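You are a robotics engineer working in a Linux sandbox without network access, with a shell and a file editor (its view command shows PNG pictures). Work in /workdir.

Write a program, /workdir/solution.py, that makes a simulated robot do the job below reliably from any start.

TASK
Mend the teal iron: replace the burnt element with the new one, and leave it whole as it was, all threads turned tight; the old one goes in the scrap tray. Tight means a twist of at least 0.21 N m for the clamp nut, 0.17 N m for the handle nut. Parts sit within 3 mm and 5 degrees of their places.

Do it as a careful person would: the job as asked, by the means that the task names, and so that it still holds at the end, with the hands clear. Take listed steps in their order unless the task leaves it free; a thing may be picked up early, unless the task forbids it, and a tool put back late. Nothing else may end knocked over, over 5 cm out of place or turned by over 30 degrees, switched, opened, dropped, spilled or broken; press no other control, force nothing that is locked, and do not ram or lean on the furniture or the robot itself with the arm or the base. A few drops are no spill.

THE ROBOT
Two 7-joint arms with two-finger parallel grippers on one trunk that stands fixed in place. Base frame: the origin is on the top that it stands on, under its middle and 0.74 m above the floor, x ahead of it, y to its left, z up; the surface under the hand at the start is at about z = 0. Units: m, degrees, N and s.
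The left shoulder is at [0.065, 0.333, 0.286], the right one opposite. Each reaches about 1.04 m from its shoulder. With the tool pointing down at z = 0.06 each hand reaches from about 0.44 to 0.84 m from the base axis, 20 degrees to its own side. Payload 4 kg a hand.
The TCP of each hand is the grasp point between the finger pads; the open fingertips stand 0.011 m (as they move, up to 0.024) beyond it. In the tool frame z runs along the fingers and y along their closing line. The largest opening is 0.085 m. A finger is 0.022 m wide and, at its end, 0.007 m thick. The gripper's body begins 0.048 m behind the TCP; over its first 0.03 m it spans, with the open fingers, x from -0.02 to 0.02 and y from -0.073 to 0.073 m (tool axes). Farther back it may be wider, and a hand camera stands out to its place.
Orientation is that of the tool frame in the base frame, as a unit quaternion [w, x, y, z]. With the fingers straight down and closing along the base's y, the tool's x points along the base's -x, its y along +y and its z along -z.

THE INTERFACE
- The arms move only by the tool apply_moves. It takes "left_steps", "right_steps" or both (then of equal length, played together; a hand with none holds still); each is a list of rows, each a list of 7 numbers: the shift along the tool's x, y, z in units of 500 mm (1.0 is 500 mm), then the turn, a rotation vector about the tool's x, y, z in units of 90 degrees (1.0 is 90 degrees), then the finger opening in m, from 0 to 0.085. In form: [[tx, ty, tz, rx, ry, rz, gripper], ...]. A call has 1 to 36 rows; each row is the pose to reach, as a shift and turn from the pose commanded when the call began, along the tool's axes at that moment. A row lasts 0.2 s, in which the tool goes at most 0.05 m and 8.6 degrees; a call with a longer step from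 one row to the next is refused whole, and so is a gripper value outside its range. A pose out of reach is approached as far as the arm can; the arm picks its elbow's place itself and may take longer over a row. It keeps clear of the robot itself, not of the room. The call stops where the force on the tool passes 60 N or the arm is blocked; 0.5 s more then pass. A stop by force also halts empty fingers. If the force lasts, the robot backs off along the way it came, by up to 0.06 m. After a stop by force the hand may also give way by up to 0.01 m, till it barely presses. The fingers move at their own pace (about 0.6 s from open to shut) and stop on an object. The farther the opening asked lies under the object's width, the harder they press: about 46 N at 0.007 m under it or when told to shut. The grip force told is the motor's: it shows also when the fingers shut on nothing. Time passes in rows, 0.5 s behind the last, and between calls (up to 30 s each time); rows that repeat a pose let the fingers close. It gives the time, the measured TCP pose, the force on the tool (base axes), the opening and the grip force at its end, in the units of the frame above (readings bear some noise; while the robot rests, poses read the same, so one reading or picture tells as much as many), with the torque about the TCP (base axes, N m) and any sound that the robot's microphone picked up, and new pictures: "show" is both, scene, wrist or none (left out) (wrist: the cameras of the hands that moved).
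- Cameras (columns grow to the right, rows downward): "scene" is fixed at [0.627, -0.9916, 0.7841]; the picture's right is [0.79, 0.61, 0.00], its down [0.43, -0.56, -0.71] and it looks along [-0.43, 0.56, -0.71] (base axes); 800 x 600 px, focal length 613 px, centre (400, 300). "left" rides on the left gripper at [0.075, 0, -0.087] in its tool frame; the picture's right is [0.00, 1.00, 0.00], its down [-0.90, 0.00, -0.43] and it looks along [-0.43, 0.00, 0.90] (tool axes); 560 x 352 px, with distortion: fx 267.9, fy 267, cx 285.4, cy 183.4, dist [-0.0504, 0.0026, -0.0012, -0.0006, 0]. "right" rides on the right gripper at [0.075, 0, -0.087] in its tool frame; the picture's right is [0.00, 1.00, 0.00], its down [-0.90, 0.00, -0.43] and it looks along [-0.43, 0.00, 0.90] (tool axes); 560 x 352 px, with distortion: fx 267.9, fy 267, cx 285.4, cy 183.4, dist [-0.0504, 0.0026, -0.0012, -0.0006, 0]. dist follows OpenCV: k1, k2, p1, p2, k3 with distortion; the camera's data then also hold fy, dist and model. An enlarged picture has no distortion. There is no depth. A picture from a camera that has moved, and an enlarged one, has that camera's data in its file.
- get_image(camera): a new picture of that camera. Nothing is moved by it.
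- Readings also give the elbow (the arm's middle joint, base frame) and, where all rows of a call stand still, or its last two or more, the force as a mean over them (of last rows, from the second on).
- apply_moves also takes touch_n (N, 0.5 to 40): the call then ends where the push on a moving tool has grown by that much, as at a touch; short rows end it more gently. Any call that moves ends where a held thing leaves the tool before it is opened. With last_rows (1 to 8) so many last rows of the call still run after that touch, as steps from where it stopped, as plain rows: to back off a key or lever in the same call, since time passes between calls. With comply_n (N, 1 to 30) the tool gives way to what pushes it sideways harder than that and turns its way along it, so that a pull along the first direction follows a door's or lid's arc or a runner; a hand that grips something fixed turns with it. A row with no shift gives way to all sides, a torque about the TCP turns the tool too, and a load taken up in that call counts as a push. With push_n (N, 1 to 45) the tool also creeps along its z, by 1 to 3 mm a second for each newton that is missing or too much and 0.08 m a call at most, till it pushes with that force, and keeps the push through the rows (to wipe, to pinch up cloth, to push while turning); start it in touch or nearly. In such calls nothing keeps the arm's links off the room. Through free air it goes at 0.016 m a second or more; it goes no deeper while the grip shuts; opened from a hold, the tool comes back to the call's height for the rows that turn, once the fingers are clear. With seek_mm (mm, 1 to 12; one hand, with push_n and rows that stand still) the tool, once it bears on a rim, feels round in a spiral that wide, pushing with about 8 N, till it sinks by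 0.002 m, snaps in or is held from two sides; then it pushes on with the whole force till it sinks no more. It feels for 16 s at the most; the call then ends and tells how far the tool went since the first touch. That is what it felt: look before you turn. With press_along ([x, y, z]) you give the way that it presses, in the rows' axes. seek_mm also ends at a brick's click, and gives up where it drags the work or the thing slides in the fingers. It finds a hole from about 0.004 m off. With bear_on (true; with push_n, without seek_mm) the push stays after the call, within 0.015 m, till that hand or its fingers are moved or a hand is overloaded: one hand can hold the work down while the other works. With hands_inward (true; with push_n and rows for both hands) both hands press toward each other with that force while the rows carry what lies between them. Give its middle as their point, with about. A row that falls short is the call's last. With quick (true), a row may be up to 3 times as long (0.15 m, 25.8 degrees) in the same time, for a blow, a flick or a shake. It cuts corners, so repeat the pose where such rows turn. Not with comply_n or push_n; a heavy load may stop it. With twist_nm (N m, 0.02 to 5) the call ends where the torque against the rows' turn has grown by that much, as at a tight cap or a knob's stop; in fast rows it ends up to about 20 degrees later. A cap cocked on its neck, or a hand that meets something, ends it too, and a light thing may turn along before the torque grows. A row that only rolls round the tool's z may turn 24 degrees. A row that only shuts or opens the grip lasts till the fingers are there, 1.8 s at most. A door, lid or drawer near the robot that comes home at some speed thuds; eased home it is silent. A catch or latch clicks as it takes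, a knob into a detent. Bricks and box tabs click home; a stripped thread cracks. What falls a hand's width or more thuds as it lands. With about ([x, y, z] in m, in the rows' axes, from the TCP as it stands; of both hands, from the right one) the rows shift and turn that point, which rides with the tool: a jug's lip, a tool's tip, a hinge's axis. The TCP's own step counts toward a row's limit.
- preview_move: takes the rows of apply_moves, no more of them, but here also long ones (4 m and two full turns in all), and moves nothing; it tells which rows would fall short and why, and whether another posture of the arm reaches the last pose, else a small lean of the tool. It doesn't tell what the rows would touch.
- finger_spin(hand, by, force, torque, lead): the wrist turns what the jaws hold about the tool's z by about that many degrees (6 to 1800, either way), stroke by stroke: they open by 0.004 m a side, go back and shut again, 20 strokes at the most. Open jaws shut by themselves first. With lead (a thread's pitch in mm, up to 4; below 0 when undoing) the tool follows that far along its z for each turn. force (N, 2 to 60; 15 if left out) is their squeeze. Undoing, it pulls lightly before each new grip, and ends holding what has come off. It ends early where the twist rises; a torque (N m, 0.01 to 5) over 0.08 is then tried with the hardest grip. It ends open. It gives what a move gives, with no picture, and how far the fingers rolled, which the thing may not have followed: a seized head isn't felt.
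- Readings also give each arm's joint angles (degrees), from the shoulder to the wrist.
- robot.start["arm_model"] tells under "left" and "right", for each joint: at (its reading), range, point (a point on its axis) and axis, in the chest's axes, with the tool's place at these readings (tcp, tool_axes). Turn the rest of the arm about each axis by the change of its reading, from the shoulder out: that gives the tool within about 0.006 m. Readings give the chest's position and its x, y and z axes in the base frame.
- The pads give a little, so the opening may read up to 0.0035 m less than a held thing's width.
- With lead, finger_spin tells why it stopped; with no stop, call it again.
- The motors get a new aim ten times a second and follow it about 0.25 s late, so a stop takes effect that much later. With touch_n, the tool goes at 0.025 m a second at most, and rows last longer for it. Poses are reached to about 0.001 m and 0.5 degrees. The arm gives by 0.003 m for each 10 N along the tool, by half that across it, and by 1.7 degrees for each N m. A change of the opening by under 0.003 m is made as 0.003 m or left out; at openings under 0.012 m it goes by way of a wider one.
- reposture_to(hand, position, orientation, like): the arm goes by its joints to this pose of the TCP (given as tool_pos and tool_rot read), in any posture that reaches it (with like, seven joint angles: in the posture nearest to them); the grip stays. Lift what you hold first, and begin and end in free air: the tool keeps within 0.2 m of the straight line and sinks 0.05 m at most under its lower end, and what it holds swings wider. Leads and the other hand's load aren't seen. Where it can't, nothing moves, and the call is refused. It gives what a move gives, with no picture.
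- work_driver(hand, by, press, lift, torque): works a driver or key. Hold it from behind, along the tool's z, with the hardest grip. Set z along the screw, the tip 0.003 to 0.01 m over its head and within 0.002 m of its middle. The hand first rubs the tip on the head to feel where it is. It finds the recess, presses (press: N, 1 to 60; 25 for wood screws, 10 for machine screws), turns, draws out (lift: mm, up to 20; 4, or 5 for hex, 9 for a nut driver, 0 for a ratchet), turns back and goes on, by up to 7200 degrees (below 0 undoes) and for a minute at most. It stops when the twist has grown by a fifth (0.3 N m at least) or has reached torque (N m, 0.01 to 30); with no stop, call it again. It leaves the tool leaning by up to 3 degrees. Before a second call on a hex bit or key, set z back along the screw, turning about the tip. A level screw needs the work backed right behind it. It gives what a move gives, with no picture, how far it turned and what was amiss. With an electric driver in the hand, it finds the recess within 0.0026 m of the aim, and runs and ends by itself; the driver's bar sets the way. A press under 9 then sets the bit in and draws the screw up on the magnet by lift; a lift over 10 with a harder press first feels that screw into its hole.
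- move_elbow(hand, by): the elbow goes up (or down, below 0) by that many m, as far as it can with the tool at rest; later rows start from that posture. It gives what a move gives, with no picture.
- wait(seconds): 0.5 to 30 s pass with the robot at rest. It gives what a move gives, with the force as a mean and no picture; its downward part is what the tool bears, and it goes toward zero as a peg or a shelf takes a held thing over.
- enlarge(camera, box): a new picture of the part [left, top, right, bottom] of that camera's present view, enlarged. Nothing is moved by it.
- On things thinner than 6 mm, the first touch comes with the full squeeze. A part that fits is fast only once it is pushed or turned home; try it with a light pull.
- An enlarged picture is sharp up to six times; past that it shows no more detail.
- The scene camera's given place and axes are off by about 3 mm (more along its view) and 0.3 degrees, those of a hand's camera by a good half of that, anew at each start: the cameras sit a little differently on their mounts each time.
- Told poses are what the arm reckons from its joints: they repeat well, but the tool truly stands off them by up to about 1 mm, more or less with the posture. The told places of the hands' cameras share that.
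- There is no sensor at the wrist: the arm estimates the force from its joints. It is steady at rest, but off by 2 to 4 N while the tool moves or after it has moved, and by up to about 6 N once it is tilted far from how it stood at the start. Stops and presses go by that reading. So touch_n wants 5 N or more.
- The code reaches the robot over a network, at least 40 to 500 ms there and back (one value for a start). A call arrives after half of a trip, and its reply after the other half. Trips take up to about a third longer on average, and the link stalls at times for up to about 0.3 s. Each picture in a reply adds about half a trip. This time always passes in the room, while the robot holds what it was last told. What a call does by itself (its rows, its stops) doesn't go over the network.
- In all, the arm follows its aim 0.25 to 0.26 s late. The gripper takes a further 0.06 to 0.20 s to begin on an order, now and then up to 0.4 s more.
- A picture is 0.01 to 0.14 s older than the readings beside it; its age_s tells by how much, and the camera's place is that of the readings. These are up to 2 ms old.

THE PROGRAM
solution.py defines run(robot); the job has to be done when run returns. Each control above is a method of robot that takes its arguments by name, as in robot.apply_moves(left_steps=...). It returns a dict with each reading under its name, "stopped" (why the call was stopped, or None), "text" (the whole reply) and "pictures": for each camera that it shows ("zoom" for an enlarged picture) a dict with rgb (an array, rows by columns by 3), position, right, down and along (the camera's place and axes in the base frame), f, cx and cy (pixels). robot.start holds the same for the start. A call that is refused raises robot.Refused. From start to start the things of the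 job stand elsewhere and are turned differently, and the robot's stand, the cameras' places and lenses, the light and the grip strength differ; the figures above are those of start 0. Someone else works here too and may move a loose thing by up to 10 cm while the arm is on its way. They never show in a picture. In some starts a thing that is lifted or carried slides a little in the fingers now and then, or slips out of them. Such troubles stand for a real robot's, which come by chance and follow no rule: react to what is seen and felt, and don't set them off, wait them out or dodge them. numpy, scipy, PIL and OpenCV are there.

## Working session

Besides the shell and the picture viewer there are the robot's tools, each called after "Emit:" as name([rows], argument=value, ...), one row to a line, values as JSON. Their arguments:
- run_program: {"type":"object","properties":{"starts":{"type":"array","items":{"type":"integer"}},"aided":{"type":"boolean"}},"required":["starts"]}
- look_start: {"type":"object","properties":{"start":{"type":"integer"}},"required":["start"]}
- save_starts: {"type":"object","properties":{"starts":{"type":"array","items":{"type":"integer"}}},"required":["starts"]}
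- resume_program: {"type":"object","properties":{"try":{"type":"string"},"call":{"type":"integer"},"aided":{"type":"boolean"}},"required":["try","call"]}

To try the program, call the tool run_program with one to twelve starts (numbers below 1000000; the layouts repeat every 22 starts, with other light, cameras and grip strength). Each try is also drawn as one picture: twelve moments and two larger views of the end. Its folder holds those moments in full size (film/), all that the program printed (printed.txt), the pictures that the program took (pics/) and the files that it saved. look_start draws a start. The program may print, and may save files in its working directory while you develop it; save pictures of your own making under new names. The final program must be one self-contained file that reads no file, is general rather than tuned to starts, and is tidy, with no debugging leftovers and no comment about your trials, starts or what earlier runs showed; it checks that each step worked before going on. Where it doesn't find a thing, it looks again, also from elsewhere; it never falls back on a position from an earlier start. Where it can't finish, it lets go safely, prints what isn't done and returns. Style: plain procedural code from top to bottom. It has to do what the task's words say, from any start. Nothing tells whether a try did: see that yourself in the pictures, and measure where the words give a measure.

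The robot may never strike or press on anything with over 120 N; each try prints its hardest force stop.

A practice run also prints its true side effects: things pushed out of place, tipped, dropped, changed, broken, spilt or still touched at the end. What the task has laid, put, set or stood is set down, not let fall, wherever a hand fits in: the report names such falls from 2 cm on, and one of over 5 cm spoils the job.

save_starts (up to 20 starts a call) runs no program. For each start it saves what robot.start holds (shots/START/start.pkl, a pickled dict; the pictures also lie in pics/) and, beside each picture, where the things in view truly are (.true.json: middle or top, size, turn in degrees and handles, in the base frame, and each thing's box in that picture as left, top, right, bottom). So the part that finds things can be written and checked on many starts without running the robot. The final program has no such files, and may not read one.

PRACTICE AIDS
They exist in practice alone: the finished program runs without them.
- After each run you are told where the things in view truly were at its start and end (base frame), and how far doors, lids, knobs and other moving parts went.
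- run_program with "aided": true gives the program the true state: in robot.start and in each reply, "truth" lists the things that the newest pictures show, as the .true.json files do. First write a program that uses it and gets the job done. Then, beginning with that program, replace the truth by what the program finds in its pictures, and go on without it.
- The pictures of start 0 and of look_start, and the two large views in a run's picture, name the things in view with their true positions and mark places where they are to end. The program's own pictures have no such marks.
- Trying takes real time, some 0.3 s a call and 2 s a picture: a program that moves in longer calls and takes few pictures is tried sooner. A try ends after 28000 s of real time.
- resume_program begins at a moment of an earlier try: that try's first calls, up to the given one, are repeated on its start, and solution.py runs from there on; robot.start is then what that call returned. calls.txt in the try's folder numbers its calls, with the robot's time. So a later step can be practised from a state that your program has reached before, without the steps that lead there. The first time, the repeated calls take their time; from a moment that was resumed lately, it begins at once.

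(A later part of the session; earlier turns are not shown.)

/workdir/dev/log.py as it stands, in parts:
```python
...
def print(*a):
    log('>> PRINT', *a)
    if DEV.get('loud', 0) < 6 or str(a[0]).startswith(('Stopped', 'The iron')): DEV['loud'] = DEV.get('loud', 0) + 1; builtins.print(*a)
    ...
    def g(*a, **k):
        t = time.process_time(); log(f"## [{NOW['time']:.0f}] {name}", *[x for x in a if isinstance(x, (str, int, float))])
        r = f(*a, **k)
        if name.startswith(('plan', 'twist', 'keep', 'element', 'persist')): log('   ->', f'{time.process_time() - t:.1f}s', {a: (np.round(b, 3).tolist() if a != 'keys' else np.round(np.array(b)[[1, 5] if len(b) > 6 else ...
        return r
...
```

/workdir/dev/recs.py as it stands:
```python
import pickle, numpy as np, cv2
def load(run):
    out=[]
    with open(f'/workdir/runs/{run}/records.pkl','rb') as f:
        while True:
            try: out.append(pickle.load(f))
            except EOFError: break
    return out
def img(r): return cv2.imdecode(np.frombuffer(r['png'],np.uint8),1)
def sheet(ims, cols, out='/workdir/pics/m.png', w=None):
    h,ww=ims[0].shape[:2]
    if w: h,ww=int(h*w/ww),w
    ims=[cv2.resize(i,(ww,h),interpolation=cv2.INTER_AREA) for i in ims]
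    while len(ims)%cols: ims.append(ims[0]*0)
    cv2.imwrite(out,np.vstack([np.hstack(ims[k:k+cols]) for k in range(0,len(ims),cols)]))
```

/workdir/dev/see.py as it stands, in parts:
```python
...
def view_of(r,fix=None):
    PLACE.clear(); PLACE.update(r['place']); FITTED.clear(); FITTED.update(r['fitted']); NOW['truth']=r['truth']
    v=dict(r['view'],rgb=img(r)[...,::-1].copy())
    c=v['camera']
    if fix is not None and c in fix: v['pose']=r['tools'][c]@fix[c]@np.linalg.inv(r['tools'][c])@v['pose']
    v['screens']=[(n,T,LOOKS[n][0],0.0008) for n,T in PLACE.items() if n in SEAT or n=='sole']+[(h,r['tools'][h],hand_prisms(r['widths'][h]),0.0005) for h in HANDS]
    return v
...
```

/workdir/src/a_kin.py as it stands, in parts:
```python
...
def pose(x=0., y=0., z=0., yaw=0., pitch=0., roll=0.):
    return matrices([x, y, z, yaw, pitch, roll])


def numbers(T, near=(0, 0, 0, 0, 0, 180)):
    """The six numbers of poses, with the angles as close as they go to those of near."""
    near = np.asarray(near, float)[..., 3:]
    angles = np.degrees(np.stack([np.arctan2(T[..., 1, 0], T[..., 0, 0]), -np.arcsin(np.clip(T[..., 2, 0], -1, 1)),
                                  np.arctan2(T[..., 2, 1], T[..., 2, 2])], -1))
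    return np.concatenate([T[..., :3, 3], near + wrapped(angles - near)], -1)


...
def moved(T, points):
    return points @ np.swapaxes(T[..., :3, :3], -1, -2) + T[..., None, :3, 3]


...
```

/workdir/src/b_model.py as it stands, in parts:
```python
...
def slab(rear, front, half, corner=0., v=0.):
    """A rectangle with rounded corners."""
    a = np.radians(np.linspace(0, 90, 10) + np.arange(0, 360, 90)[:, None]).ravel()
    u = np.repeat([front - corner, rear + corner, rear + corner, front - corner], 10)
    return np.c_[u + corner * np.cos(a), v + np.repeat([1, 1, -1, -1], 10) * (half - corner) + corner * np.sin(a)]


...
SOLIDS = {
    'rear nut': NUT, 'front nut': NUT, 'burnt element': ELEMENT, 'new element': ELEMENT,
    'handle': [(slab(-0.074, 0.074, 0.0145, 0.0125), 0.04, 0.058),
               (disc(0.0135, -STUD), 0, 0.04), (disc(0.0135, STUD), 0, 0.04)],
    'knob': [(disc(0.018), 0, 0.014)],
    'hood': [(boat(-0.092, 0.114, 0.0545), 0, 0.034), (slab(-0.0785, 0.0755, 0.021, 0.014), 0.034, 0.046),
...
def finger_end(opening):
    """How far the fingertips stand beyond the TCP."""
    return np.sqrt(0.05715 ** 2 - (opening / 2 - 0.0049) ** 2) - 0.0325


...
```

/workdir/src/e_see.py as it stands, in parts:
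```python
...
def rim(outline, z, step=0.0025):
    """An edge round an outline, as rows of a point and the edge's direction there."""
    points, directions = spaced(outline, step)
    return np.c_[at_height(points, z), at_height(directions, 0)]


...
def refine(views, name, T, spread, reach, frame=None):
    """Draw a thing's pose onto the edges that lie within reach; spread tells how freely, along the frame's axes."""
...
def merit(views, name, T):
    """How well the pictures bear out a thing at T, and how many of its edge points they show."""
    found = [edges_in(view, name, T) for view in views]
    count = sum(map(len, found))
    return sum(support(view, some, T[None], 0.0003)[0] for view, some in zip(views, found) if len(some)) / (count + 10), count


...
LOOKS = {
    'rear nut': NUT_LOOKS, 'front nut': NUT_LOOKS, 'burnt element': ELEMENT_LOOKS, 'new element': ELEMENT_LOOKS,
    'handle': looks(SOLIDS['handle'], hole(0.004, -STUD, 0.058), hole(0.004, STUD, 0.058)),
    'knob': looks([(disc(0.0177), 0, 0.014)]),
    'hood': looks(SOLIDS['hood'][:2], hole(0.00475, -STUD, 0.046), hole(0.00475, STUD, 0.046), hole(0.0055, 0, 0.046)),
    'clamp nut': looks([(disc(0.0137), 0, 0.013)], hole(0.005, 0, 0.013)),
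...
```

```bash
cd /workdir && cat > dev/z.py <<'E'
from see import *
M=pickle.load(open('/tmp/mounts.pkl','rb')); fix={}
FR=np.eye(4)[:,[2,0,1,3]]
def fingers(w,end,rho,th,dy=0):
    o=slab(end-0.06,end,0.011,rho); pr=[(o,w/2+dy,w/2+th),(o,-w/2-th,-w/2-dy)]
    f=np.concatenate([rim(o,z,0.001) for z in (w/2+dy,-w/2-dy)]); g=np.concatenate([rim(o,z,0.001) for z in (w/2+th,-w/2-th)])
    return pr,[f[f[:,0]>end-0.02],g[g[:,0]>end-0.012]]
D=[]
for (run,h),(F,rows) in M.items():
    A=[];b=[]
    for i,n,T0,T,tl,cam,m in rows:
        p=moved(T,np.array([[0,0,SOLIDS[n][0][2]]]))[0]; d=p-cam[:3,3]; P=np.c_[np.eye(2),-d[:2]/d[2]]
        q=np.linalg.inv(tl)@np.r_[p,1]-np.linalg.inv(tl)@cam[:,3]
        A.append(np.c_[P@tl[:3,:3]@np.c_[np.eye(3),np.cross(np.eye(3),q[:3]).T],np.eye(2)]); b.append((T0-T)[:2,3])
    A=np.concatenate(A);b=np.concatenate(b); s=np.array([.0017]*3+[.003]*3+[.0007]*2)
    x=np.linalg.lstsq(np.r_[A*s/0.0005,np.eye(8)],np.r_[b/0.0005,np.zeros(8)],rcond=None)[0]*s
    c=(np.linalg.inv(tl)@cam)[:3,3]; F=np.eye(4); F[:3,:3]=Rotation.from_rotvec(x[3:6]).as_matrix(); F[:3,3]=c-F[:3,:3]@c+x[:3]
    R=load(run); res=[]
    for k,w in enumerate((0.02,0.06,0.085)):
        r=R[k+3*(h=='right')]; v=view_of(r,{h:F}); v['screens']=[]; v['pose']=np.linalg.inv(r['tools'][h])@v['pose']
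        LOOKS['f']=fingers(w,finger_end(w),0.004,0.0075); T=FR
        for _ in range(2): T=refine([v],'f',T,np.array([2,2,2,0,0,0])/1000,0.003)
        t=T[:3,3]*1000; ray=np.array([0,0,finger_end(w)])-c; ray/=np.linalg.norm(ray); up=np.cross(ray,[0,1,0])
        res.append([t@up,t[1],t@ray,merit([v],'f',T)[0]])
    fix[run,h]=F
    if len(rows)>10: D.append(res); print(run[4:],h[0],'rms %.2f'%((b-A@x).std()*1000),x[6:]*1000,np.ravel(res))
print(np.mean(D,0),np.std(D,0))
pickle.dump(fix,open('/tmp/fix.pkl','wb'))
E
OMP_NUM_THREADS=1 python dev/z.py
```

```text
start3 r rms 0.46 [ 0.91 -0.17] [ 0.65  0.36 -0.4   0.68  0.35  0.38 -0.74  0.63  0.18  0.32 -1.71  0.63]
start23 r rms 0.66 [-0.26 -0.79] [ 2.96  0.79 -2.26  0.64  2.72  0.74 -3.68  0.6   2.48  0.69 -4.39  0.64]
start24 l rms 0.80 [0.39 0.1 ] [-1.11  0.48  4.24  0.7  -1.62  0.45  5.37  0.65 -2.12  0.46  5.77  0.55]
start25 r rms 0.57 [0.76 0.52] [ 0.22 -0.07 -4.13  0.64 -0.12 -0.07 -2.09  0.62 -0.49 -0.09 -1.24  0.64]
start28 r rms 0.43 [ 1.42 -1.1 ] [-0.35 -0.44 -4.91  0.7  -0.79 -0.35 -2.24  0.64 -1.09 -0.5  -1.36  0.77]
start30 l rms 0.54 [ 0.34 -0.05] [-0.54  0.25  2.45  0.67 -1.02  0.2   3.71  0.66 -1.36  0.22  4.14  0.56]
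start31 l rms 0.63 [-0.47  0.18] [-0.25 -0.02  2.21  0.7  -0.54 -0.04  1.92  0.69 -0.79 -0.04  1.32  0.55]
start32 r rms 0.48 [-0.39 -0.81] [ 2.01  1.48 -0.24  0.7   1.73  1.43 -0.97  0.65  1.69  1.42 -1.77  0.78]
start34 l rms 0.50 [ 0.34 -0.46] [ 0.36  0.44 -1.05  0.67  0.06  0.48 -0.2   0.67 -0.28  0.52  0.29  0.61]
start35 r rms 0.48 [-0.38  0.35] [ 1.27 -0.97  2.14  0.75  0.93 -1.05  0.54  0.67  0.79 -1.1  -0.6   0.76]
start40 l rms 0.47 [-0.08 -0.12] [ 0.25  0.13 -1.06  0.68 -0.23  0.19  1.29  0.62 -0.59  0.1   2.2   0.58]
start43 r rms 0.46 [-0.75  0.02] [ 1.97 -0.08 -3.53  0.64  1.46 -0.16 -0.79  0.57  1.08 -0.2   0.31  0.69]
[[ 0.62  0.2  -0.54  0.68]
 [ 0.24  0.18  0.18  0.64]
 [-0.04  0.15  0.25  0.65]] [[1.16 0.59 2.75 0.03]
 [1.21 0.59 2.47 0.03]
 [1.28 0.6  2.67 0.08]]
```

```bash
cd /workdir && cat > dev/z.py <<'E'
from see import *
M=pickle.load(open('/tmp/mounts.pkl','rb')); fix={}
FR=np.eye(4)[:,[2,0,1,3]]
def fingers(w,end,rho,th,dy=0):
    o=slab(end-0.06,end,0.011,rho); pr=[(o,w/2+dy,w/2+th),(o,-w/2-th,-w/2-dy)]
    f=np.concatenate([rim(o,z,0.001) for z in (w/2+dy,-w/2-dy)]); g=np.concatenate([rim(o,z,0.001) for z in (w/2+th,-w/2-th)])
    return pr,[f[f[:,0]>end-0.02],g[g[:,0]>end-0.012]]
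AA=[];BB=[]
for (run,h),(F,rows) in M.items():
    R=load(run); ts=[]
    for k,w in enumerate((0.02,0.06,0.085)):
        r=R[k+3*(h=='right')]; v=view_of(r); v['screens']=[]; v['pose']=np.linalg.inv(r['tools'][h])@v['pose']
        LOOKS['f']=fingers(w,finger_end(w),0.004,0.0075); T=FR
        for _ in range(2): T=refine([v],'f',T,np.array([3,3,3,0,0,0])/1000,0.003)
        ts.append(-T[:3,3])
    A=[];b=[]
    for i,n,T0,T,tl,cam,m in rows:
        p=moved(T,np.array([[0,0,SOLIDS[n][0][2]]]))[0]; d=p-cam[:3,3]; P=np.c_[np.eye(2),-d[:2]/d[2]]
        A.append(P@tl[:3,:3]); b.append((T0-T)[:2,3])
    A=np.array(A);b=np.array(b); e=(b-A@ts[2])*1000; fix[run,h]=pose(*ts[2])
    AA.append(A);BB.append(e)
    print(run[4:],h[0],len(rows),np.array(ts).ravel()*1000,'before %.2f after %.2f'%(np.sqrt((b**2).mean())*1000,np.sqrt((e**2).mean())),'mean',e.mean(0),'sd',e.std(0))
A=np.concatenate(AA).reshape(-1,3);b=np.concatenate(BB).ravel(); x=np.linalg.lstsq(A,b,rcond=None)[0]; print(x,b.std(),(b-A@x).std())
pickle.dump(fix,open('/tmp/fix.pkl','wb'))
E
OMP_NUM_THREADS=1 python dev/z.py
```

```text
start12 l 5 [ 0.53  0.32 -1.54  0.    0.31 -1.38 -0.51  0.3  -0.86] before 1.18 after 1.09 mean [1.3  0.08] sd [0.48 0.67]
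start3 r 22 [ 0.44  1.7   0.89 -0.04  1.7   1.02 -0.76  1.76  1.65] before 1.77 after 0.92 mean [ 0.94 -0.18] sd [0.6  0.66]
start23 r 23 [ 2.33 -0.08  3.61  1.26 -0.02  4.32  0.72 -0.01  4.82] before 1.42 after 1.48 mean [-0.9  -0.29] sd [1.57 1.01]
start24 l 25 [ 0.84 -0.21 -2.99  1.08 -0.17 -4.1   1.11 -0.18 -4.64] before 0.88 after 1.10 mean [0.41 0.09] sd [0.81 1.26]
start24 r 4 [2.5  0.37 2.07 2.2  0.37 1.89 2.12 0.33 1.45] before 1.49 after 1.53 mean [-0.26  0.21] sd [0.78 1.98]
start25 r 23 [-5.18  1.49  9.87 -0.32  2.26  1.3  -0.15  2.29  0.35] before 1.97 after 1.13 mean [0.74 0.53] sd [0.82 1.01]
start28 r 22 [-4.92  0.44  5.31 -3.81  0.36  2.74 -3.6   0.48  1.79] before 1.43 after 2.10 mean [ 1.35 -2.01] sd [0.56 1.64]
start30 l 26 [ 0.6  -0.34 -1.5   0.96 -0.29 -2.69  1.09 -0.3  -3.19] before 0.61 after 0.72 mean [ 0.3  -0.28] sd [0.52 0.77]
start31 l 18 [ 1.57 -1.59 -2.46  1.17 -1.57 -2.31  0.66 -1.57 -1.97] before 1.27 after 0.77 mean [-0.48  0.11] sd [0.48 0.84]
start31 r 4 [ 2.2  -1.14 -1.21  1.68 -0.98 -0.94  1.1  -1.08 -0.39] before 0.91 after 0.68 mean [-0.76  0.12] sd [0.31 0.47]
start32 r 27 [ 2.76 -1.11  1.48  2.05 -1.06  2.11  1.43 -1.04  2.72] before 1.34 after 1.52 mean [-0.96  0.04] sd [1.5  1.21]
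start34 l 14 [-2.58 -2.68  4.9   4.13 -0.3  -5.95  2.5  -0.26 -3.13] before 2.29 after 2.70 mean [ 0.75 -0.04] sd [2.48 2.81]
start34 r 4 [ 2.13  1.2  -2.1   1.24  1.23 -1.39  0.61  1.27 -0.74] before 0.88 after 1.14 mean [1.13 0.69] sd [0.24 0.87]
start35 r 13 [ 2.4  -0.75 -0.52  1.08 -0.68  0.91  0.31 -0.63  1.76] before 1.41 after 1.10 mean [ 0.04 -0.02] sd [1.07 1.13]
start40 l 14 [-1.71 -0.46  2.18 -0.76 -0.53 -0.04 -0.45 -0.43 -0.93] before 0.86 after 0.52 mean [-0.05 -0.11] sd [0.28 0.67]
start40 r 4 [-2.03 -0.79  3.1  -1.09 -0.75  0.94 -0.9  -0.77  0.09] before 0.97 after 1.82 mean [ 0.22 -2.03] sd [1.42 0.69]
start43 r 26 [-1.29  0.04  5.34 -0.25  0.13  2.78  0.05  0.17  1.68] before 0.90 after 1.24 mean [-1.    0.64] sd [0.79 1.03]
[-0.51  0.08  1.13] 1.363337400824673 1.3573940763397676
```

```bash
cd /workdir && cat > dev/z.py <<'E'
from see import *
M=pickle.load(open('/tmp/mounts.pkl','rb'))
for key in (('033_start23','right'),('033_start32','right')):
  print(key)
  for i,n,T0,T,tl,cam,m in M[key][1]:
    six=numbers(tl); e=pose(yaw=-six[3])[:2,:2]@(T0-T)[:2,3]*1000; p=moved(T,np.array([[0,0,SOLIDS[n][0][2]]]))[0]; d=pose(yaw=-six[3])[:3,:3]@(p-cam[:3,3])
    print(f'{n:14s} yaw {six[3]:5.0f} pitch {six[4]:4.0f} d',d*1000//1,'e tool',e,'base',(T0-T)[:2,3]*1000,'%.2f'%m)
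s=pickle.load(open('runs/033_start23/start.pkl','rb')); print({k:v for k,v in s['pictures']['right'].items() if k!='rgb'}); r=load('033_start23')[5]; print(r['view'])
E
OMP_NUM_THREADS=1 python dev/z.py
```

```text
('033_start23', 'right')
rear nut       yaw   175 pitch   -0 d [ -77.    1. -162.] e tool [ 1.85 -0.55] base [-1.79  0.71] 0.67
front nut      yaw  -175 pitch   -0 d [ -79.    0. -162.] e tool [ 3.24 -0.27] base [-3.25 -0.02] 0.69
handle         yaw   135 pitch    0 d [ -74.   -1. -150.] e tool [-0.85  0.13] base [ 0.51 -0.69] 0.70
handle         yaw   135 pitch    0 d [ -76.    0. -201.] e tool [-0.59  0.26] base [ 0.23 -0.61] 0.78
knob           yaw   -45 pitch   -0 d [ -76.    1. -245.] e tool [ 0.89 -1.73] base [-0.59 -1.85] 0.59
hood           yaw   -45 pitch    0 d [ -80.    3. -208.] e tool [ 1.71 -1.87] base [-0.12 -2.53] 0.78
hood           yaw   -45 pitch    0 d [ -77.    1. -224.] e tool [ 1.69 -2.1 ] base [-0.29 -2.68] 0.81
clamp nut      yaw  -106 pitch    0 d [ -79.    0. -216.] e tool [ 2.91 -0.71] base [-1.48 -2.6 ] 0.68
plate          yaw   -45 pitch    0 d [ -88.    0. -228.] e tool [ 0.9  -0.61] base [ 0.21 -1.06] 0.60
plate          yaw   -45 pitch   -0 d [ -89.    0. -244.] e tool [ 1.2  -1.06] base [ 0.11 -1.59] 0.58
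burnt element  yaw   -45 pitch   18 d [-181.    0. -212.] e tool [-0.48 -0.84] base [-0.93 -0.25] 0.47
new element    yaw   162 pitch  -12 d [  24.    0. -270.] e tool [ 0.77 -0.06] base [-0.71  0.29] 0.57
new element    yaw   136 pitch  -12 d [  24.    1. -253.] e tool [ 0.65 -1.38] base [0.49 1.44] 0.49
plate          yaw   -45 pitch    0 d [ -89.   -1. -247.] e tool [ 1.67 -1.07] base [ 0.42 -1.94] 0.56
plate          yaw   -44 pitch    0 d [ -89.    1. -228.] e tool [ 1.23 -1.83] base [-0.39 -2.17] 0.54
clamp nut      yaw   -75 pitch   -0 d [ -76.    0. -245.] e tool [ 1.98 -1.07] base [-0.52 -2.19] 0.70
hood           yaw   -45 pitch   -0 d [ -77.    1. -225.] e tool [ 1.71 -2.34] base [-0.43 -2.87] 0.80
hood           yaw   -45 pitch   -0 d [ -76.    2. -209.] e tool [ 2.07 -1.78] base [ 0.21 -2.72] 0.78
knob           yaw   -45 pitch   -0 d [ -76.    1. -245.] e tool [ 0.68 -1.38] base [-0.49 -1.46] 0.58
handle         yaw   -45 pitch    0 d [ -77.    0. -200.] e tool [ 1.13 -1.71] base [-0.41 -2.01] 0.78
handle         yaw   -45 pitch    0 d [ -78.    0. -151.] e tool [ 1.3  -0.65] base [ 0.46 -1.38] 0.70
front nut      yaw   -45 pitch    0 d [ -77.    0. -244.] e tool [ 1.31 -1.58] base [-0.19 -2.04] 0.59
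rear nut       yaw   135 pitch   -0 d [ -77.    1. -245.] e tool [ 0.87 -0.15] base [-0.5   0.72] 0.65
('033_start32', 'right')
rear nut       yaw   120 pitch   -0 d [ -77.    0. -162.] e tool [0.89 0.23] base [-0.65  0.66] 0.66
front nut      yaw   130 pitch   -0 d [ -77.   -1. -161.] e tool [0.94 0.17] base [-0.74  0.61] 0.70
handle         yaw   -90 pitch    0 d [ -77.    0. -150.] e tool [ 2.19 -0.75] base [-0.75 -2.19] 0.68
handle         yaw   -90 pitch    0 d [ -76.    0. -201.] e tool [ 1.31 -0.91] base [-0.9  -1.31] 0.80
knob           yaw   -90 pitch    6 d [ -86.    0. -175.] e tool [ 2.28 -0.29] base [-0.29 -2.28] 0.58
knob           yaw   -45 pitch    6 d [ -87.   -1. -236.] e tool [ 0.96 -1.  ] base [-0.03 -1.39] 0.63
hood           yaw   -90 pitch    0 d [ -79.    2. -209.] e tool [ 2.96 -0.51] base [-0.51 -2.96] 0.82
hood           yaw   -90 pitch    0 d [ -77.   -1. -225.] e tool [ 2.06 -1.28] base [-1.28 -2.06] 0.84
clamp nut      yaw  -150 pitch    0 d [ -78.    0. -217.] e tool [ 2.4  -0.05] base [-2.1  -1.16] 0.67
plate          yaw   -90 pitch   -0 d [ -88.    1. -228.] e tool [ 2.22 -0.51] base [-0.51 -2.22] 0.80
plate          yaw   -90 pitch    0 d [ -90.    0. -245.] e tool [ 2.12 -1.05] base [-1.05 -2.11] 0.72
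burnt element  yaw   -90 pitch   18 d [-181.    2. -212.] e tool [ 0.37 -1.01] base [-1.01 -0.37] 0.60
new element    yaw   173 pitch  -42 d [  12.  -77. -284.] e tool [ 1.01 -0.1 ] base [-1.    0.22] 0.80
new element    yaw    90 pitch  -30 d [  62.    1. -282.] e tool [ 0.07 -0.33] base [0.33 0.07] 0.70
new element    yaw    92 pitch  -12 d [  24.   -1. -269.] e tool [-0.31  0.07] base [-0.06 -0.31] 0.69
new element    yaw    90 pitch  -12 d [  23.    0. -253.] e tool [-0.6   0.22] base [-0.22 -0.6 ] 0.55
plate          yaw   -90 pitch   -0 d [ -89.    0. -248.] e tool [ 2.11 -1.19] base [-1.18 -2.11] 0.73
plate          yaw   -90 pitch   -0 d [ -88.    0. -228.] e tool [ 1.13 -0.86] base [-0.85 -1.13] 0.57
clamp nut      yaw  -120 pitch   -0 d [ -77.    0. -246.] e tool [ 2.69 -0.06] base [-1.41 -2.29] 0.71
hood           yaw   -89 pitch    0 d [ -77.    0. -224.] e tool [ 2.22 -1.41] base [-1.37 -2.25] 0.84
hood           yaw   -91 pitch   -0 d [ -77.    0. -209.] e tool [ 2.91 -1.01] base [-1.07 -2.89] 0.81
knob           yaw   -45 pitch    0 d [ -76.   -1. -245.] e tool [ 0.82 -1.03] base [-0.15 -1.31] 0.64
knob           yaw   -91 pitch   -0 d [ -76.    0. -168.] e tool [ 1.92 -0.97] base [-1.01 -1.9 ] 0.59
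handle         yaw   -90 pitch   -0 d [ -75.    0. -201.] e tool [ 1.43 -1.01] base [-1.01 -1.43] 0.79
handle         yaw   -91 pitch   -0 d [ -75.    0. -151.] e tool [ 0.93 -0.31] base [-0.32 -0.92] 0.61
front nut      yaw   -90 pitch    0 d [ -76.   -1. -244.] e tool [ 1.96 -0.14] base [-0.14 -1.96] 0.66
rear nut       yaw    90 pitch   -6 d [ -66.    1. -252.] e tool [ 0.49 -0.53] base [0.53 0.49] 0.66
{'position': array([ 0.34, -0.45,  0.38]), 'right': array([-0.,  1.,  0.]), 'down': array([0.9 , 0.  , 0.43]), 'along': array([ 0.43,  0.  , -0.9 ]), 'f': 267.9, 'cx': 285.4, 'cy': 183.4, 'fy': 267.0, 'dist': array([-0.05,  0.  , -0.  , -0.  ,  0.  ]), 'model': 'radial', 'age_s': 0.052}
{'camera': 'right', 'pose': array([[-0.  ,  0.9 ,  0.43,  0.34],
       [ 1.  ,  0.  ,  0.  , -0.45],
       [ 0.  ,  0.43, -0.9 ,  0.38],
       [ 0.  ,  0.  ,  0.  ,  1.  ]]), 'f': 615.1, 'centre': array([285.4,  79.8]), 'size': array([560, 350])}
```

```bash
cd /workdir && ls && wc -l src/*.py dev/*.py && cat build.sh && cat /tmp/o1.txt | tail -80
```

```text
__pycache__
build.sh
dev
kin.py
mk.sh
mont.py
pics
runs
shots
solution.py
src
start0
   144 src/a_kin.py
   140 src/b_model.py
   446 src/c_plan.py
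   119 src/d_move.py
   195 src/e_see.py
   369 src/f_job.py
    29 dev/cam.py
     5 dev/ed.py
    16 dev/emu.py
    93 dev/lib.py
    42 dev/log.py
    31 dev/mounts.py
    86 dev/offline.py
    11 dev/omap.py
    79 dev/part1.py
    15 dev/recs.py
    22 dev/see.py
    17 dev/t1.py
    17 dev/t2.py
    75 dev/truth.py
     8 dev/z.py
  1959 total
#!/bin/sh
# build.sh final | log | truth
cd /workdir; cat src/[a-f]*.py > solution.py
[ "$1" = truth ] && cat dev/truth.py >> solution.py
[ "$1" != final ] && cat dev/log.py >> solution.py
[ -n "$2" ] && cat "$2" >> solution.py
python -m py_compile solution.py
0 20s STAGE new ele:r l42 t42 z0.15b(-0.01,0.15,0) spots 9s <hold l (0.04,-0.02,140) l55 o0> burnt e:r l-18 t-81 z0.15(-0.21,-0.02,-81) new ele:r l12 t0 z0.15
1 20s spots 6s <hold l (0.05,0.00,0) l-45 o0.024> burnt e:r l-18 t114 z0.15(-0.25,0.01,114) new ele:r l12 t-27 z0.15
2 68s spots 51s <hold r (-0.05,0.00,-180) l-45 o0.024> knob:l l24 t0 z0.15(0.18,0.06,0) burnt e:r l-24 t-61 z0.15(-0.23,-0.02,-61) new ele:r l20 t-70 z0.15
3 20s spots 6s <hold l (0.05,0.00,0) l-45 o0.024> burnt e:r l12 t-80 z0.15(-0.24,-0.03,-80) new ele:r l-18 t-148 z0.15
4 22s spots 7s <hold l (0.05,0.00,0) l-45 o0.024> burnt e:r l-18 t-99 z0.15(-0.26,-0.04,-99) new ele:r l12 t202 z0.15
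5 22s spots 7s <hold l (0.05,0.00,0) l-45 o0.024> burnt e:r l-15 t110 z0.15(-0.25,-0.03,110) new ele:r l-18 t-108 z0.15
6 63s NO STAGING spots 41s <hold l (0.04,-0.02,140) l55 o0> burnt e:r l-18 t-78 z0.15(-0.23,0.07,-78) LATE STAGE new ele:l** l-13 t202 z0.04(0.25,-0.07,0) new ele:r l30 t0 z0.15 [clamp r l-0 s80]
7 22s spots 7s <hold l (0.05,0.00,0) l-45 o0.024> burnt e:r l-18 t-96 z0.15(-0.20,0.00,-96) new ele:r l12 t170 z0.15
```

```bash
cd /workdir && cat src/a_kin.py src/b_model.py
```

```text
"""Mend the teal iron: take it apart, swap the element, and put it together again.

Lengths are in m and angles in degrees, but for joint angles (radians). A pose is a 4 x 4 matrix or, where it
is to be interpolated, the six numbers x, y, z, yaw, pitch, roll. A part's own frame has its origin in the
middle of its bottom face, x toward the iron's tip and z up.
"""
import itertools

import cv2
import numpy as np
from scipy.spatial import cKDTree
from scipy.spatial.transform import Rotation

HANDS = ('left', 'right')
OTHER = {'left': 'right', 'right': 'left'}
WRIST = 0.3095      # from the wrist joint to the TCP
WIDE = 0.085        # the largest opening

NOW = {}            # the robot and its latest readings
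ARM = {}            # for each hand: its model, what it was last told and what it holds
PLACE = {}          # where each thing is
FITTED = set()      # the parts that are on the iron
SPOT = {}           # the spot on the bench that is kept for each part
WANTED = []         # points of the bench over which a hand has to come down low
RANDOM = np.random.default_rng(0)


class Trouble(Exception):
    """A step did not work."""


class Dropped(Trouble):
    """A part has left the fingers."""


class Stuck(Trouble):
    """A part does not come off."""


# ---------------------------------------------------------------- poses and kinematics

def matrices(poses):
    poses = np.asarray(poses, float)
    flat = poses.reshape(-1, 6)
    T = np.tile(np.eye(4), (len(flat), 1, 1))
    T[:, :3, :3] = Rotation.from_euler('ZYX', flat[:, 3:], degrees=True).as_matrix()
    T[:, :3, 3] = flat[:, :3]
    return T.reshape(poses.shape[:-1] + (4, 4))


def pose(x=0., y=0., z=0., yaw=0., pitch=0., roll=0.):
    return matrices([x, y, z, yaw, pitch, roll])


def numbers(T, near=(0, 0, 0, 0, 0, 180)):
    """The six numbers of poses, with the angles as close as they go to those of near."""
    near = np.asarray(near, float)[..., 3:]
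    angles = np.degrees(np.stack([np.arctan2(T[..., 1, 0], T[..., 0, 0]), -np.arcsin(np.clip(T[..., 2, 0], -1, 1)),
                                  np.arctan2(T[..., 2, 1], T[..., 2, 2])], -1))
    return np.concatenate([T[..., :3, 3], near + wrapped(angles - near)], -1)


def wrapped(degrees):
    return (degrees + 180) % 360 - 180


def moved(T, points):
    return points @ np.swapaxes(T[..., :3, :3], -1, -2) + T[..., None, :3, 3]


def raised(six, by):
    return six + np.multiply.outer(by, [0, 0, 1, 0, 0, 0])


def hovering(six):
    """The pose above a grip from which the hand looks and comes down."""
    return raised(six, np.maximum(0.06, 0.17 - six[..., 2]))


def read_arm(start, hand):
    """The arm's joints as twists in the base frame."""
    model = start['arm_model'][hand]
    chest, tool = np.eye(4), np.eye(4)
    chest[:3, :3], chest[:3, 3] = np.array(start['chest axes']).T, start['chest position']
    tool[:3, :3], tool[:3, 3] = np.array(model['tool_axes']).T, model['tcp']
    points = np.c_[model['point'], np.ones(7)] @ chest.T
    axes = np.array(model['axis']) @ chest[:3, :3].T
    axes /= np.linalg.norm(axes, axis=1)[:, None]
    twists = np.zeros((7, 4, 4))
    twists[:, :3, :3] = np.cross(np.eye(3), axes[:, None])
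    twists[:, :3, 3] = np.cross(points[:, :3], axes)
    return dict(at=np.radians(model['at']), limits=np.radians(model['range']).T, points=points, axes=axes,
                twists=twists, tool=chest @ tool, shoulder=points[1, :3], side=1 if hand == 'right' else -1)


def forward(hand, q):
    """Tool poses, joint points and joint axes for many postures q."""
    arm = ARM[hand]
    change = (q - arm['at'])[..., None, None]
    links = np.eye(4) + np.sin(change) * arm['twists'] + (1 - np.cos(change)) * (arm['twists'] @ arm['twists'])
    for i in range(1, 7):
        links[:, i] = links[:, i - 1] @ links[:, i]
    points = np.einsum('njab,jb->nja', links[:, :, :3], arm['points'])
    axes = np.einsum('njab,jb->nja', links[:, :, :3, :3], arm['axes'])
    return links[:, 6] @ arm['tool'], points, axes


def inverse(hand, goals, q, rounds, fixed=()):
    """The postures that reach the goals from q with the least joint motion, as the robot's do, and their misses."""
    for _ in range(rounds):
        T, points, axes = forward(hand, q)
        turn = np.cross(T[:, :3, :3], goals[:, :3, :3], axis=1).sum(2) / 2
        miss = np.c_[goals[:, :3, 3] - T[:, :3, 3], 0.3 * turn]
        J = np.concatenate([np.cross(axes, T[:, None, :3, 3] - points), 0.3 * axes], 2)
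        J[:, list(fixed)] = 0
        step = (J @ np.linalg.solve(J.transpose(0, 2, 1) @ J + 1e-5 * np.eye(6), miss[..., None]))[..., 0]
        q = q + step / np.maximum(1, np.abs(step).max(1) / 0.5)[:, None]
    return q, np.linalg.norm(miss, axis=1) + np.linalg.norm(T[:, :3, :3] - goals[:, :3, :3], axis=(1, 2)) / 10


def within_limits(hand, q):
    """Whether the postures keep off the joints' ends, with the elbow well bent and not far behind the shoulder."""
    low, high = ARM[hand]['limits'] + np.radians([[3, 3, 3, 10, 3, 3, 4], [-3, -3, -3, -0.7, -3, -3, -4]])
    return ((q > low) & (q < high)).all(-1) & (q[..., 1] > -0.3)


def within_reach(hand, T, spare=0.):
    span = np.linalg.norm(T[..., :3, 3] - WRIST * T[..., :3, 2] - ARM[hand]['shoulder'], axis=-1)
    return (span > 0.24 + spare) & (span < 0.732 - spare)


def postures(hand, goals, swings):
    """For each goal and each swing of the upper arm, the posture with the elbow above the wrist."""
    arm = ARM[hand]
    swing = np.tile(np.radians(swings), len(goals))
    goals = np.repeat(goals, len(swings), axis=0)
    away = goals[:, :3, 3] - WRIST * goals[:, :3, 2] - arm['shoulder']
    bearing = np.arctan2(away[:, 1], away[:, 0])
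    q = np.zeros((len(goals), 7)) + [0, 0.5, 0, 1.6, 0, 1.0, 0]
    q[:, 0], q[:, 2] = arm['side'] * bearing + 0.7 * swing, swing
    q[:, 6] = arm['side'] * (np.arctan2(goals[:, 0, 1], -goals[:, 1, 1]) - bearing)
    q = inverse(hand, goals, q, 14, fixed=[2])[0]
    return (q + np.pi) % (2 * np.pi) - np.pi


# ---------------------------------------------------------------- the things and their shapes

def boat(rear, tip, half):
    """The outline that the soleplate, hood, element and pressure plate share."""
    t = np.linspace(0, 1, 41)
    side = half * np.where(t < 0.35, 1 - 0.14 * (1 - t / 0.35) ** 2, 1 - 0.98 * (np.abs(t - 0.35) / 0.65) ** 2.1)
    u = rear + (tip - rear) * t
    return np.r_[np.c_[u, -side], np.c_[u, side][::-1]]


def slab(rear, front, half, corner=0., v=0.):
    """A rectangle with rounded corners."""
    a = np.radians(np.linspace(0, 90, 10) + np.arange(0, 360, 90)[:, None]).ravel()
    u = np.repeat([front - corner, rear + corner, rear + corner, front - corner], 10)
    return np.c_[u + corner * np.cos(a), v + np.repeat([1, 1, -1, -1], 10) * (half - corner) + corner * np.sin(a)]


def disc(radius, u=0., v=0.):
    return slab(u - radius, u + radius, radius, radius, v)


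STUD = 0.057        # the studs stand this far before and behind the spindle
STUD_TOP = 0.132
SPINDLE_TOP = 0.072

# Each thing as upright prisms: outline, bottom, top.
NUT = [(disc(0.0125), 0, 0.014)]
ELEMENT = [(boat(-0.0855, 0.0895, 0.0405), 0, 0.003), (slab(-0.085, -0.069, 0.018, 0.002), 0.003, 0.021)]
SOLIDS = {
    'rear nut': NUT, 'front nut': NUT, 'burnt element': ELEMENT, 'new element': ELEMENT,
    'handle': [(slab(-0.074, 0.074, 0.0145, 0.0125), 0.04, 0.058),
               (disc(0.0135, -STUD), 0, 0.04), (disc(0.0135, STUD), 0, 0.04)],
    'knob': [(disc(0.018), 0, 0.014)],
    'hood': [(boat(-0.092, 0.114, 0.0545), 0, 0.034), (slab(-0.0785, 0.0755, 0.021, 0.014), 0.034, 0.046),
             (slab(-0.106, -0.092, 0.012), 0.017, 0.022)],
    'clamp nut': [(disc(0.014), 0, 0.013)],
    'plate': [(boat(-0.0665, 0.0865, 0.029), 0, 0.011)],
    'sole': [(boat(-0.0935, 0.1155, 0.056), 0.008, 0.016), (disc(0.003), 0.016, SPINDLE_TOP),
             (disc(0.003, -STUD), 0.016, STUD_TOP), (disc(0.003, STUD), 0.016, STUD_TOP)],
    'jig': [(slab(-0.125, 0.13, 0.08), 0, 0.008), (boat(-0.109, 0.115, 0.071), 0.008, 0.016)],
    'tray': [(slab(-0.1075, 0.1075, 0.0575, 0.012), 0, 0.022)],
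}
TRAY_FLOOR = 0.004
LEAFLET = np.array([[-0.21, -0.0965, 0], [0.21, -0.0965, 0], [0.21, 0.06, 0.265], [-0.21, 0.06, 0.265]])

# Each part's place on the iron, in the order in which they come off.
SEAT = {'rear nut': pose(-STUD, z=0.12), 'front nut': pose(STUD, z=0.12), 'handle': pose(z=0.062),
        'knob': pose(z=0.062), 'hood': pose(z=0.016), 'clamp nut': pose(z=0.03), 'plate': pose(z=0.019),
        'burnt element': pose(z=0.016), 'new element': pose(z=0.016)}
ROUND = ('rear nut', 'front nut', 'clamp nut', 'knob')
PITCH = {'rear nut': 0.001, 'front nut': 0.001, 'clamp nut': 0.00125}
TURNS = 6           # about so many turns take a nut from the start of its thread to its seat

# How each part is gripped: where along it, how high the fingertips end, its width there, and the opening.
GRIP = {'rear nut': (0, 0.0025, 0.025, 0.038), 'front nut': (0, 0.0025, 0.025, 0.038),
        'handle': (0, 0.036, 0.029, 0.042), 'knob': (0, 0.002, 0.036, 0.048), 'hood': (0, 0.0365, 0.042, 0.054),
        'clamp nut': (0, 0.004, 0.028, 0.04), 'plate': (-0.012, 0.003, 0.058, 0.069),
        'burnt element': (-0.077, 0.0045, 0.036, 0.05), 'new element': (-0.077, 0.0045, 0.036, 0.05)}

# The bench, from the jig that is fixed to it: its front edge, and as boxes (from, to, front, back, height)
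# the neighbours' work, and the wall with their leaflets.
BENCH_EDGE = -0.18
KITS = [(0.335, 0.52, 0.025, 0.065, 0.014), (0.354, 0.52, 0.042, 0.048, 0.082), (0.405, 0.52, -0.12, 0, 0.042), (-0.5, -0.365, -0.13, 0.16, 0.075)]
BACKDROP = [(-0.8, 1.0, 0.5, 0.5, 0.9), (0.47, 0.9, 0.26, 0.45, 0.26), (-0.8, -0.4, 0.24, 0.45, 0.26),
            (-0.8, -0.52, -0.12, 0.16, 0.14), (0.54, 0.9, -0.12, 0.2, 0.07)]


def spaced(outline, step):
    """Points at even steps round an outline, and its direction there."""
    loop = np.r_[outline, outline[:1]]
    way = np.r_[0, np.cumsum(np.linalg.norm(np.diff(loop, axis=0), axis=1) + 1e-9)]
    count = max(8, int(way[-1] / step))
    at = (np.arange(count) + 0.5) * way[-1] / count
    before, after = (np.c_[np.interp(at + d, way, loop[:, 0]), np.interp(at + d, way, loop[:, 1])]
                     for d in (-2e-4, 2e-4))
    return (before + after) / 2, (after - before) / np.linalg.norm(after - before, axis=1)[:, None]


def filling(outline, step, inset=0.):
    """A grid of points inside an outline."""
    low, high = outline.min(0), outline.max(0)
    axes = [np.linspace(a, b, int((b - a) / step) + 3)[1:-1] for a, b in zip(low, high)]
    contour = (outline * 1000).astype(np.float32)
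    return np.array([p for p in itertools.product(*axes)
                     if cv2.pointPolygonTest(contour, (p[0] * 1000, p[1] * 1000), True) >= inset * 1000]).reshape(-1, 2)


def at_height(points, z):
    return np.c_[points, np.full(len(points), z)]


def skin(solids, step=0.008):
    """Points on the walls and tops of prisms."""
    points = []
    for outline, bottom, top in solids:
        rim = spaced(outline, step)[0]
        points += [at_height(rim, z) for z in np.linspace(top, bottom, int((top - bottom) / step) + 2)]
        points.append(at_height(filling(outline, step), top))
    return np.concatenate(points)


SKIN = {name: skin(solids) for name, solids in SOLIDS.items()}
SKIN['tray'] = np.concatenate([at_height(spaced(SOLIDS['tray'][0][0], 0.006)[0], z) for z in (0.008, 0.015, 0.022)])
SKIN['leaflet'] = np.linspace(np.linspace(*LEAFLET[:2], 29), np.linspace(*LEAFLET[:1:-1], 29), 21).reshape(-1, 3)
SKIN['kits'] = skin([(slab(a, b, (d - c) / 2, v=(c + d) / 2), 0, h) for a, b, c, d, h in KITS], 0.014)
SKIN['backdrop'] = skin([(slab(a, b, (d - c) / 2, v=(c + d) / 2), 0, h) for a, b, c, d, h in BACKDROP], 0.055)
MARGIN = {'sole': 0.001, 'jig': 0.001, 'leaflet': 0.012, 'kits': 0.008, 'backdrop': 0.035}
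TRUNK = skin([(disc(0.052), 0, 0.06), (slab(-0.1, 0.095, 0.03), 0.06, 0.11), (slab(-0.07, 0.025, 0.02), 0.11, 0.9)], 0.02)


def finger_end(opening):
    """How far the fingertips stand beyond the TCP."""
    return np.sqrt(0.05715 ** 2 - (opening / 2 - 0.0049) ** 2) - 0.0325


def hand_boxes(opening):
    """The hand as boxes in the tool frame: the fingers first, then the body and the camera."""
    y, end, knuckle = opening / 2, finger_end(opening), 0.063 + 0.13 * opening
    finger = np.array([[[-0.011, y, end - 0.02], [0.011, y + 0.0075, end]],
                       [[-0.011, y, end - 0.04], [0.011, y + 0.02, end - 0.02]],
                       [[-0.019, y - 0.005, -0.048], [0.019, y + 0.032, end - 0.04]]])
    body = [[[-0.02, -knuckle, -0.095], [0.02, knuckle, -0.048]], [[-0.037, -0.03, -0.14], [0.037, 0.03, -0.097]],
            [[-0.054, -0.017, -0.116], [-0.033, 0.017, -0.08]], [[0.063, -0.017, -0.111], [0.096, 0.017, -0.079]],
            [[0.03, -0.012, -0.125], [0.07, 0.012, -0.1]], [[0.03, -0.047, -0.16], [0.075, 0.047, -0.137]]]
    return np.sort(np.r_[finger, finger * [1, -1, 1], body], axis=1)


def corners(boxes):
    return np.array([list(itertools.product(*box.T)) for box in boxes])


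def gripping(name, spin, lean, tilt=0):
    """The tool's pose in a part's frame: the hand leans about the jaws' line, which is level but for the tilt."""
    along, tip, width, _ = GRIP[name]
    if 'element' in name and spin % 180:
        tip += 0.004
    sine = np.sin(np.radians(lean))
    return (pose(along, 0, tip + 0.011 * abs(sine) + abs(tilt) * width / 115, spin)
            @ pose(0.007 * sine, pitch=-lean, roll=180 + tilt) @ pose(z=-finger_end(width)))
```

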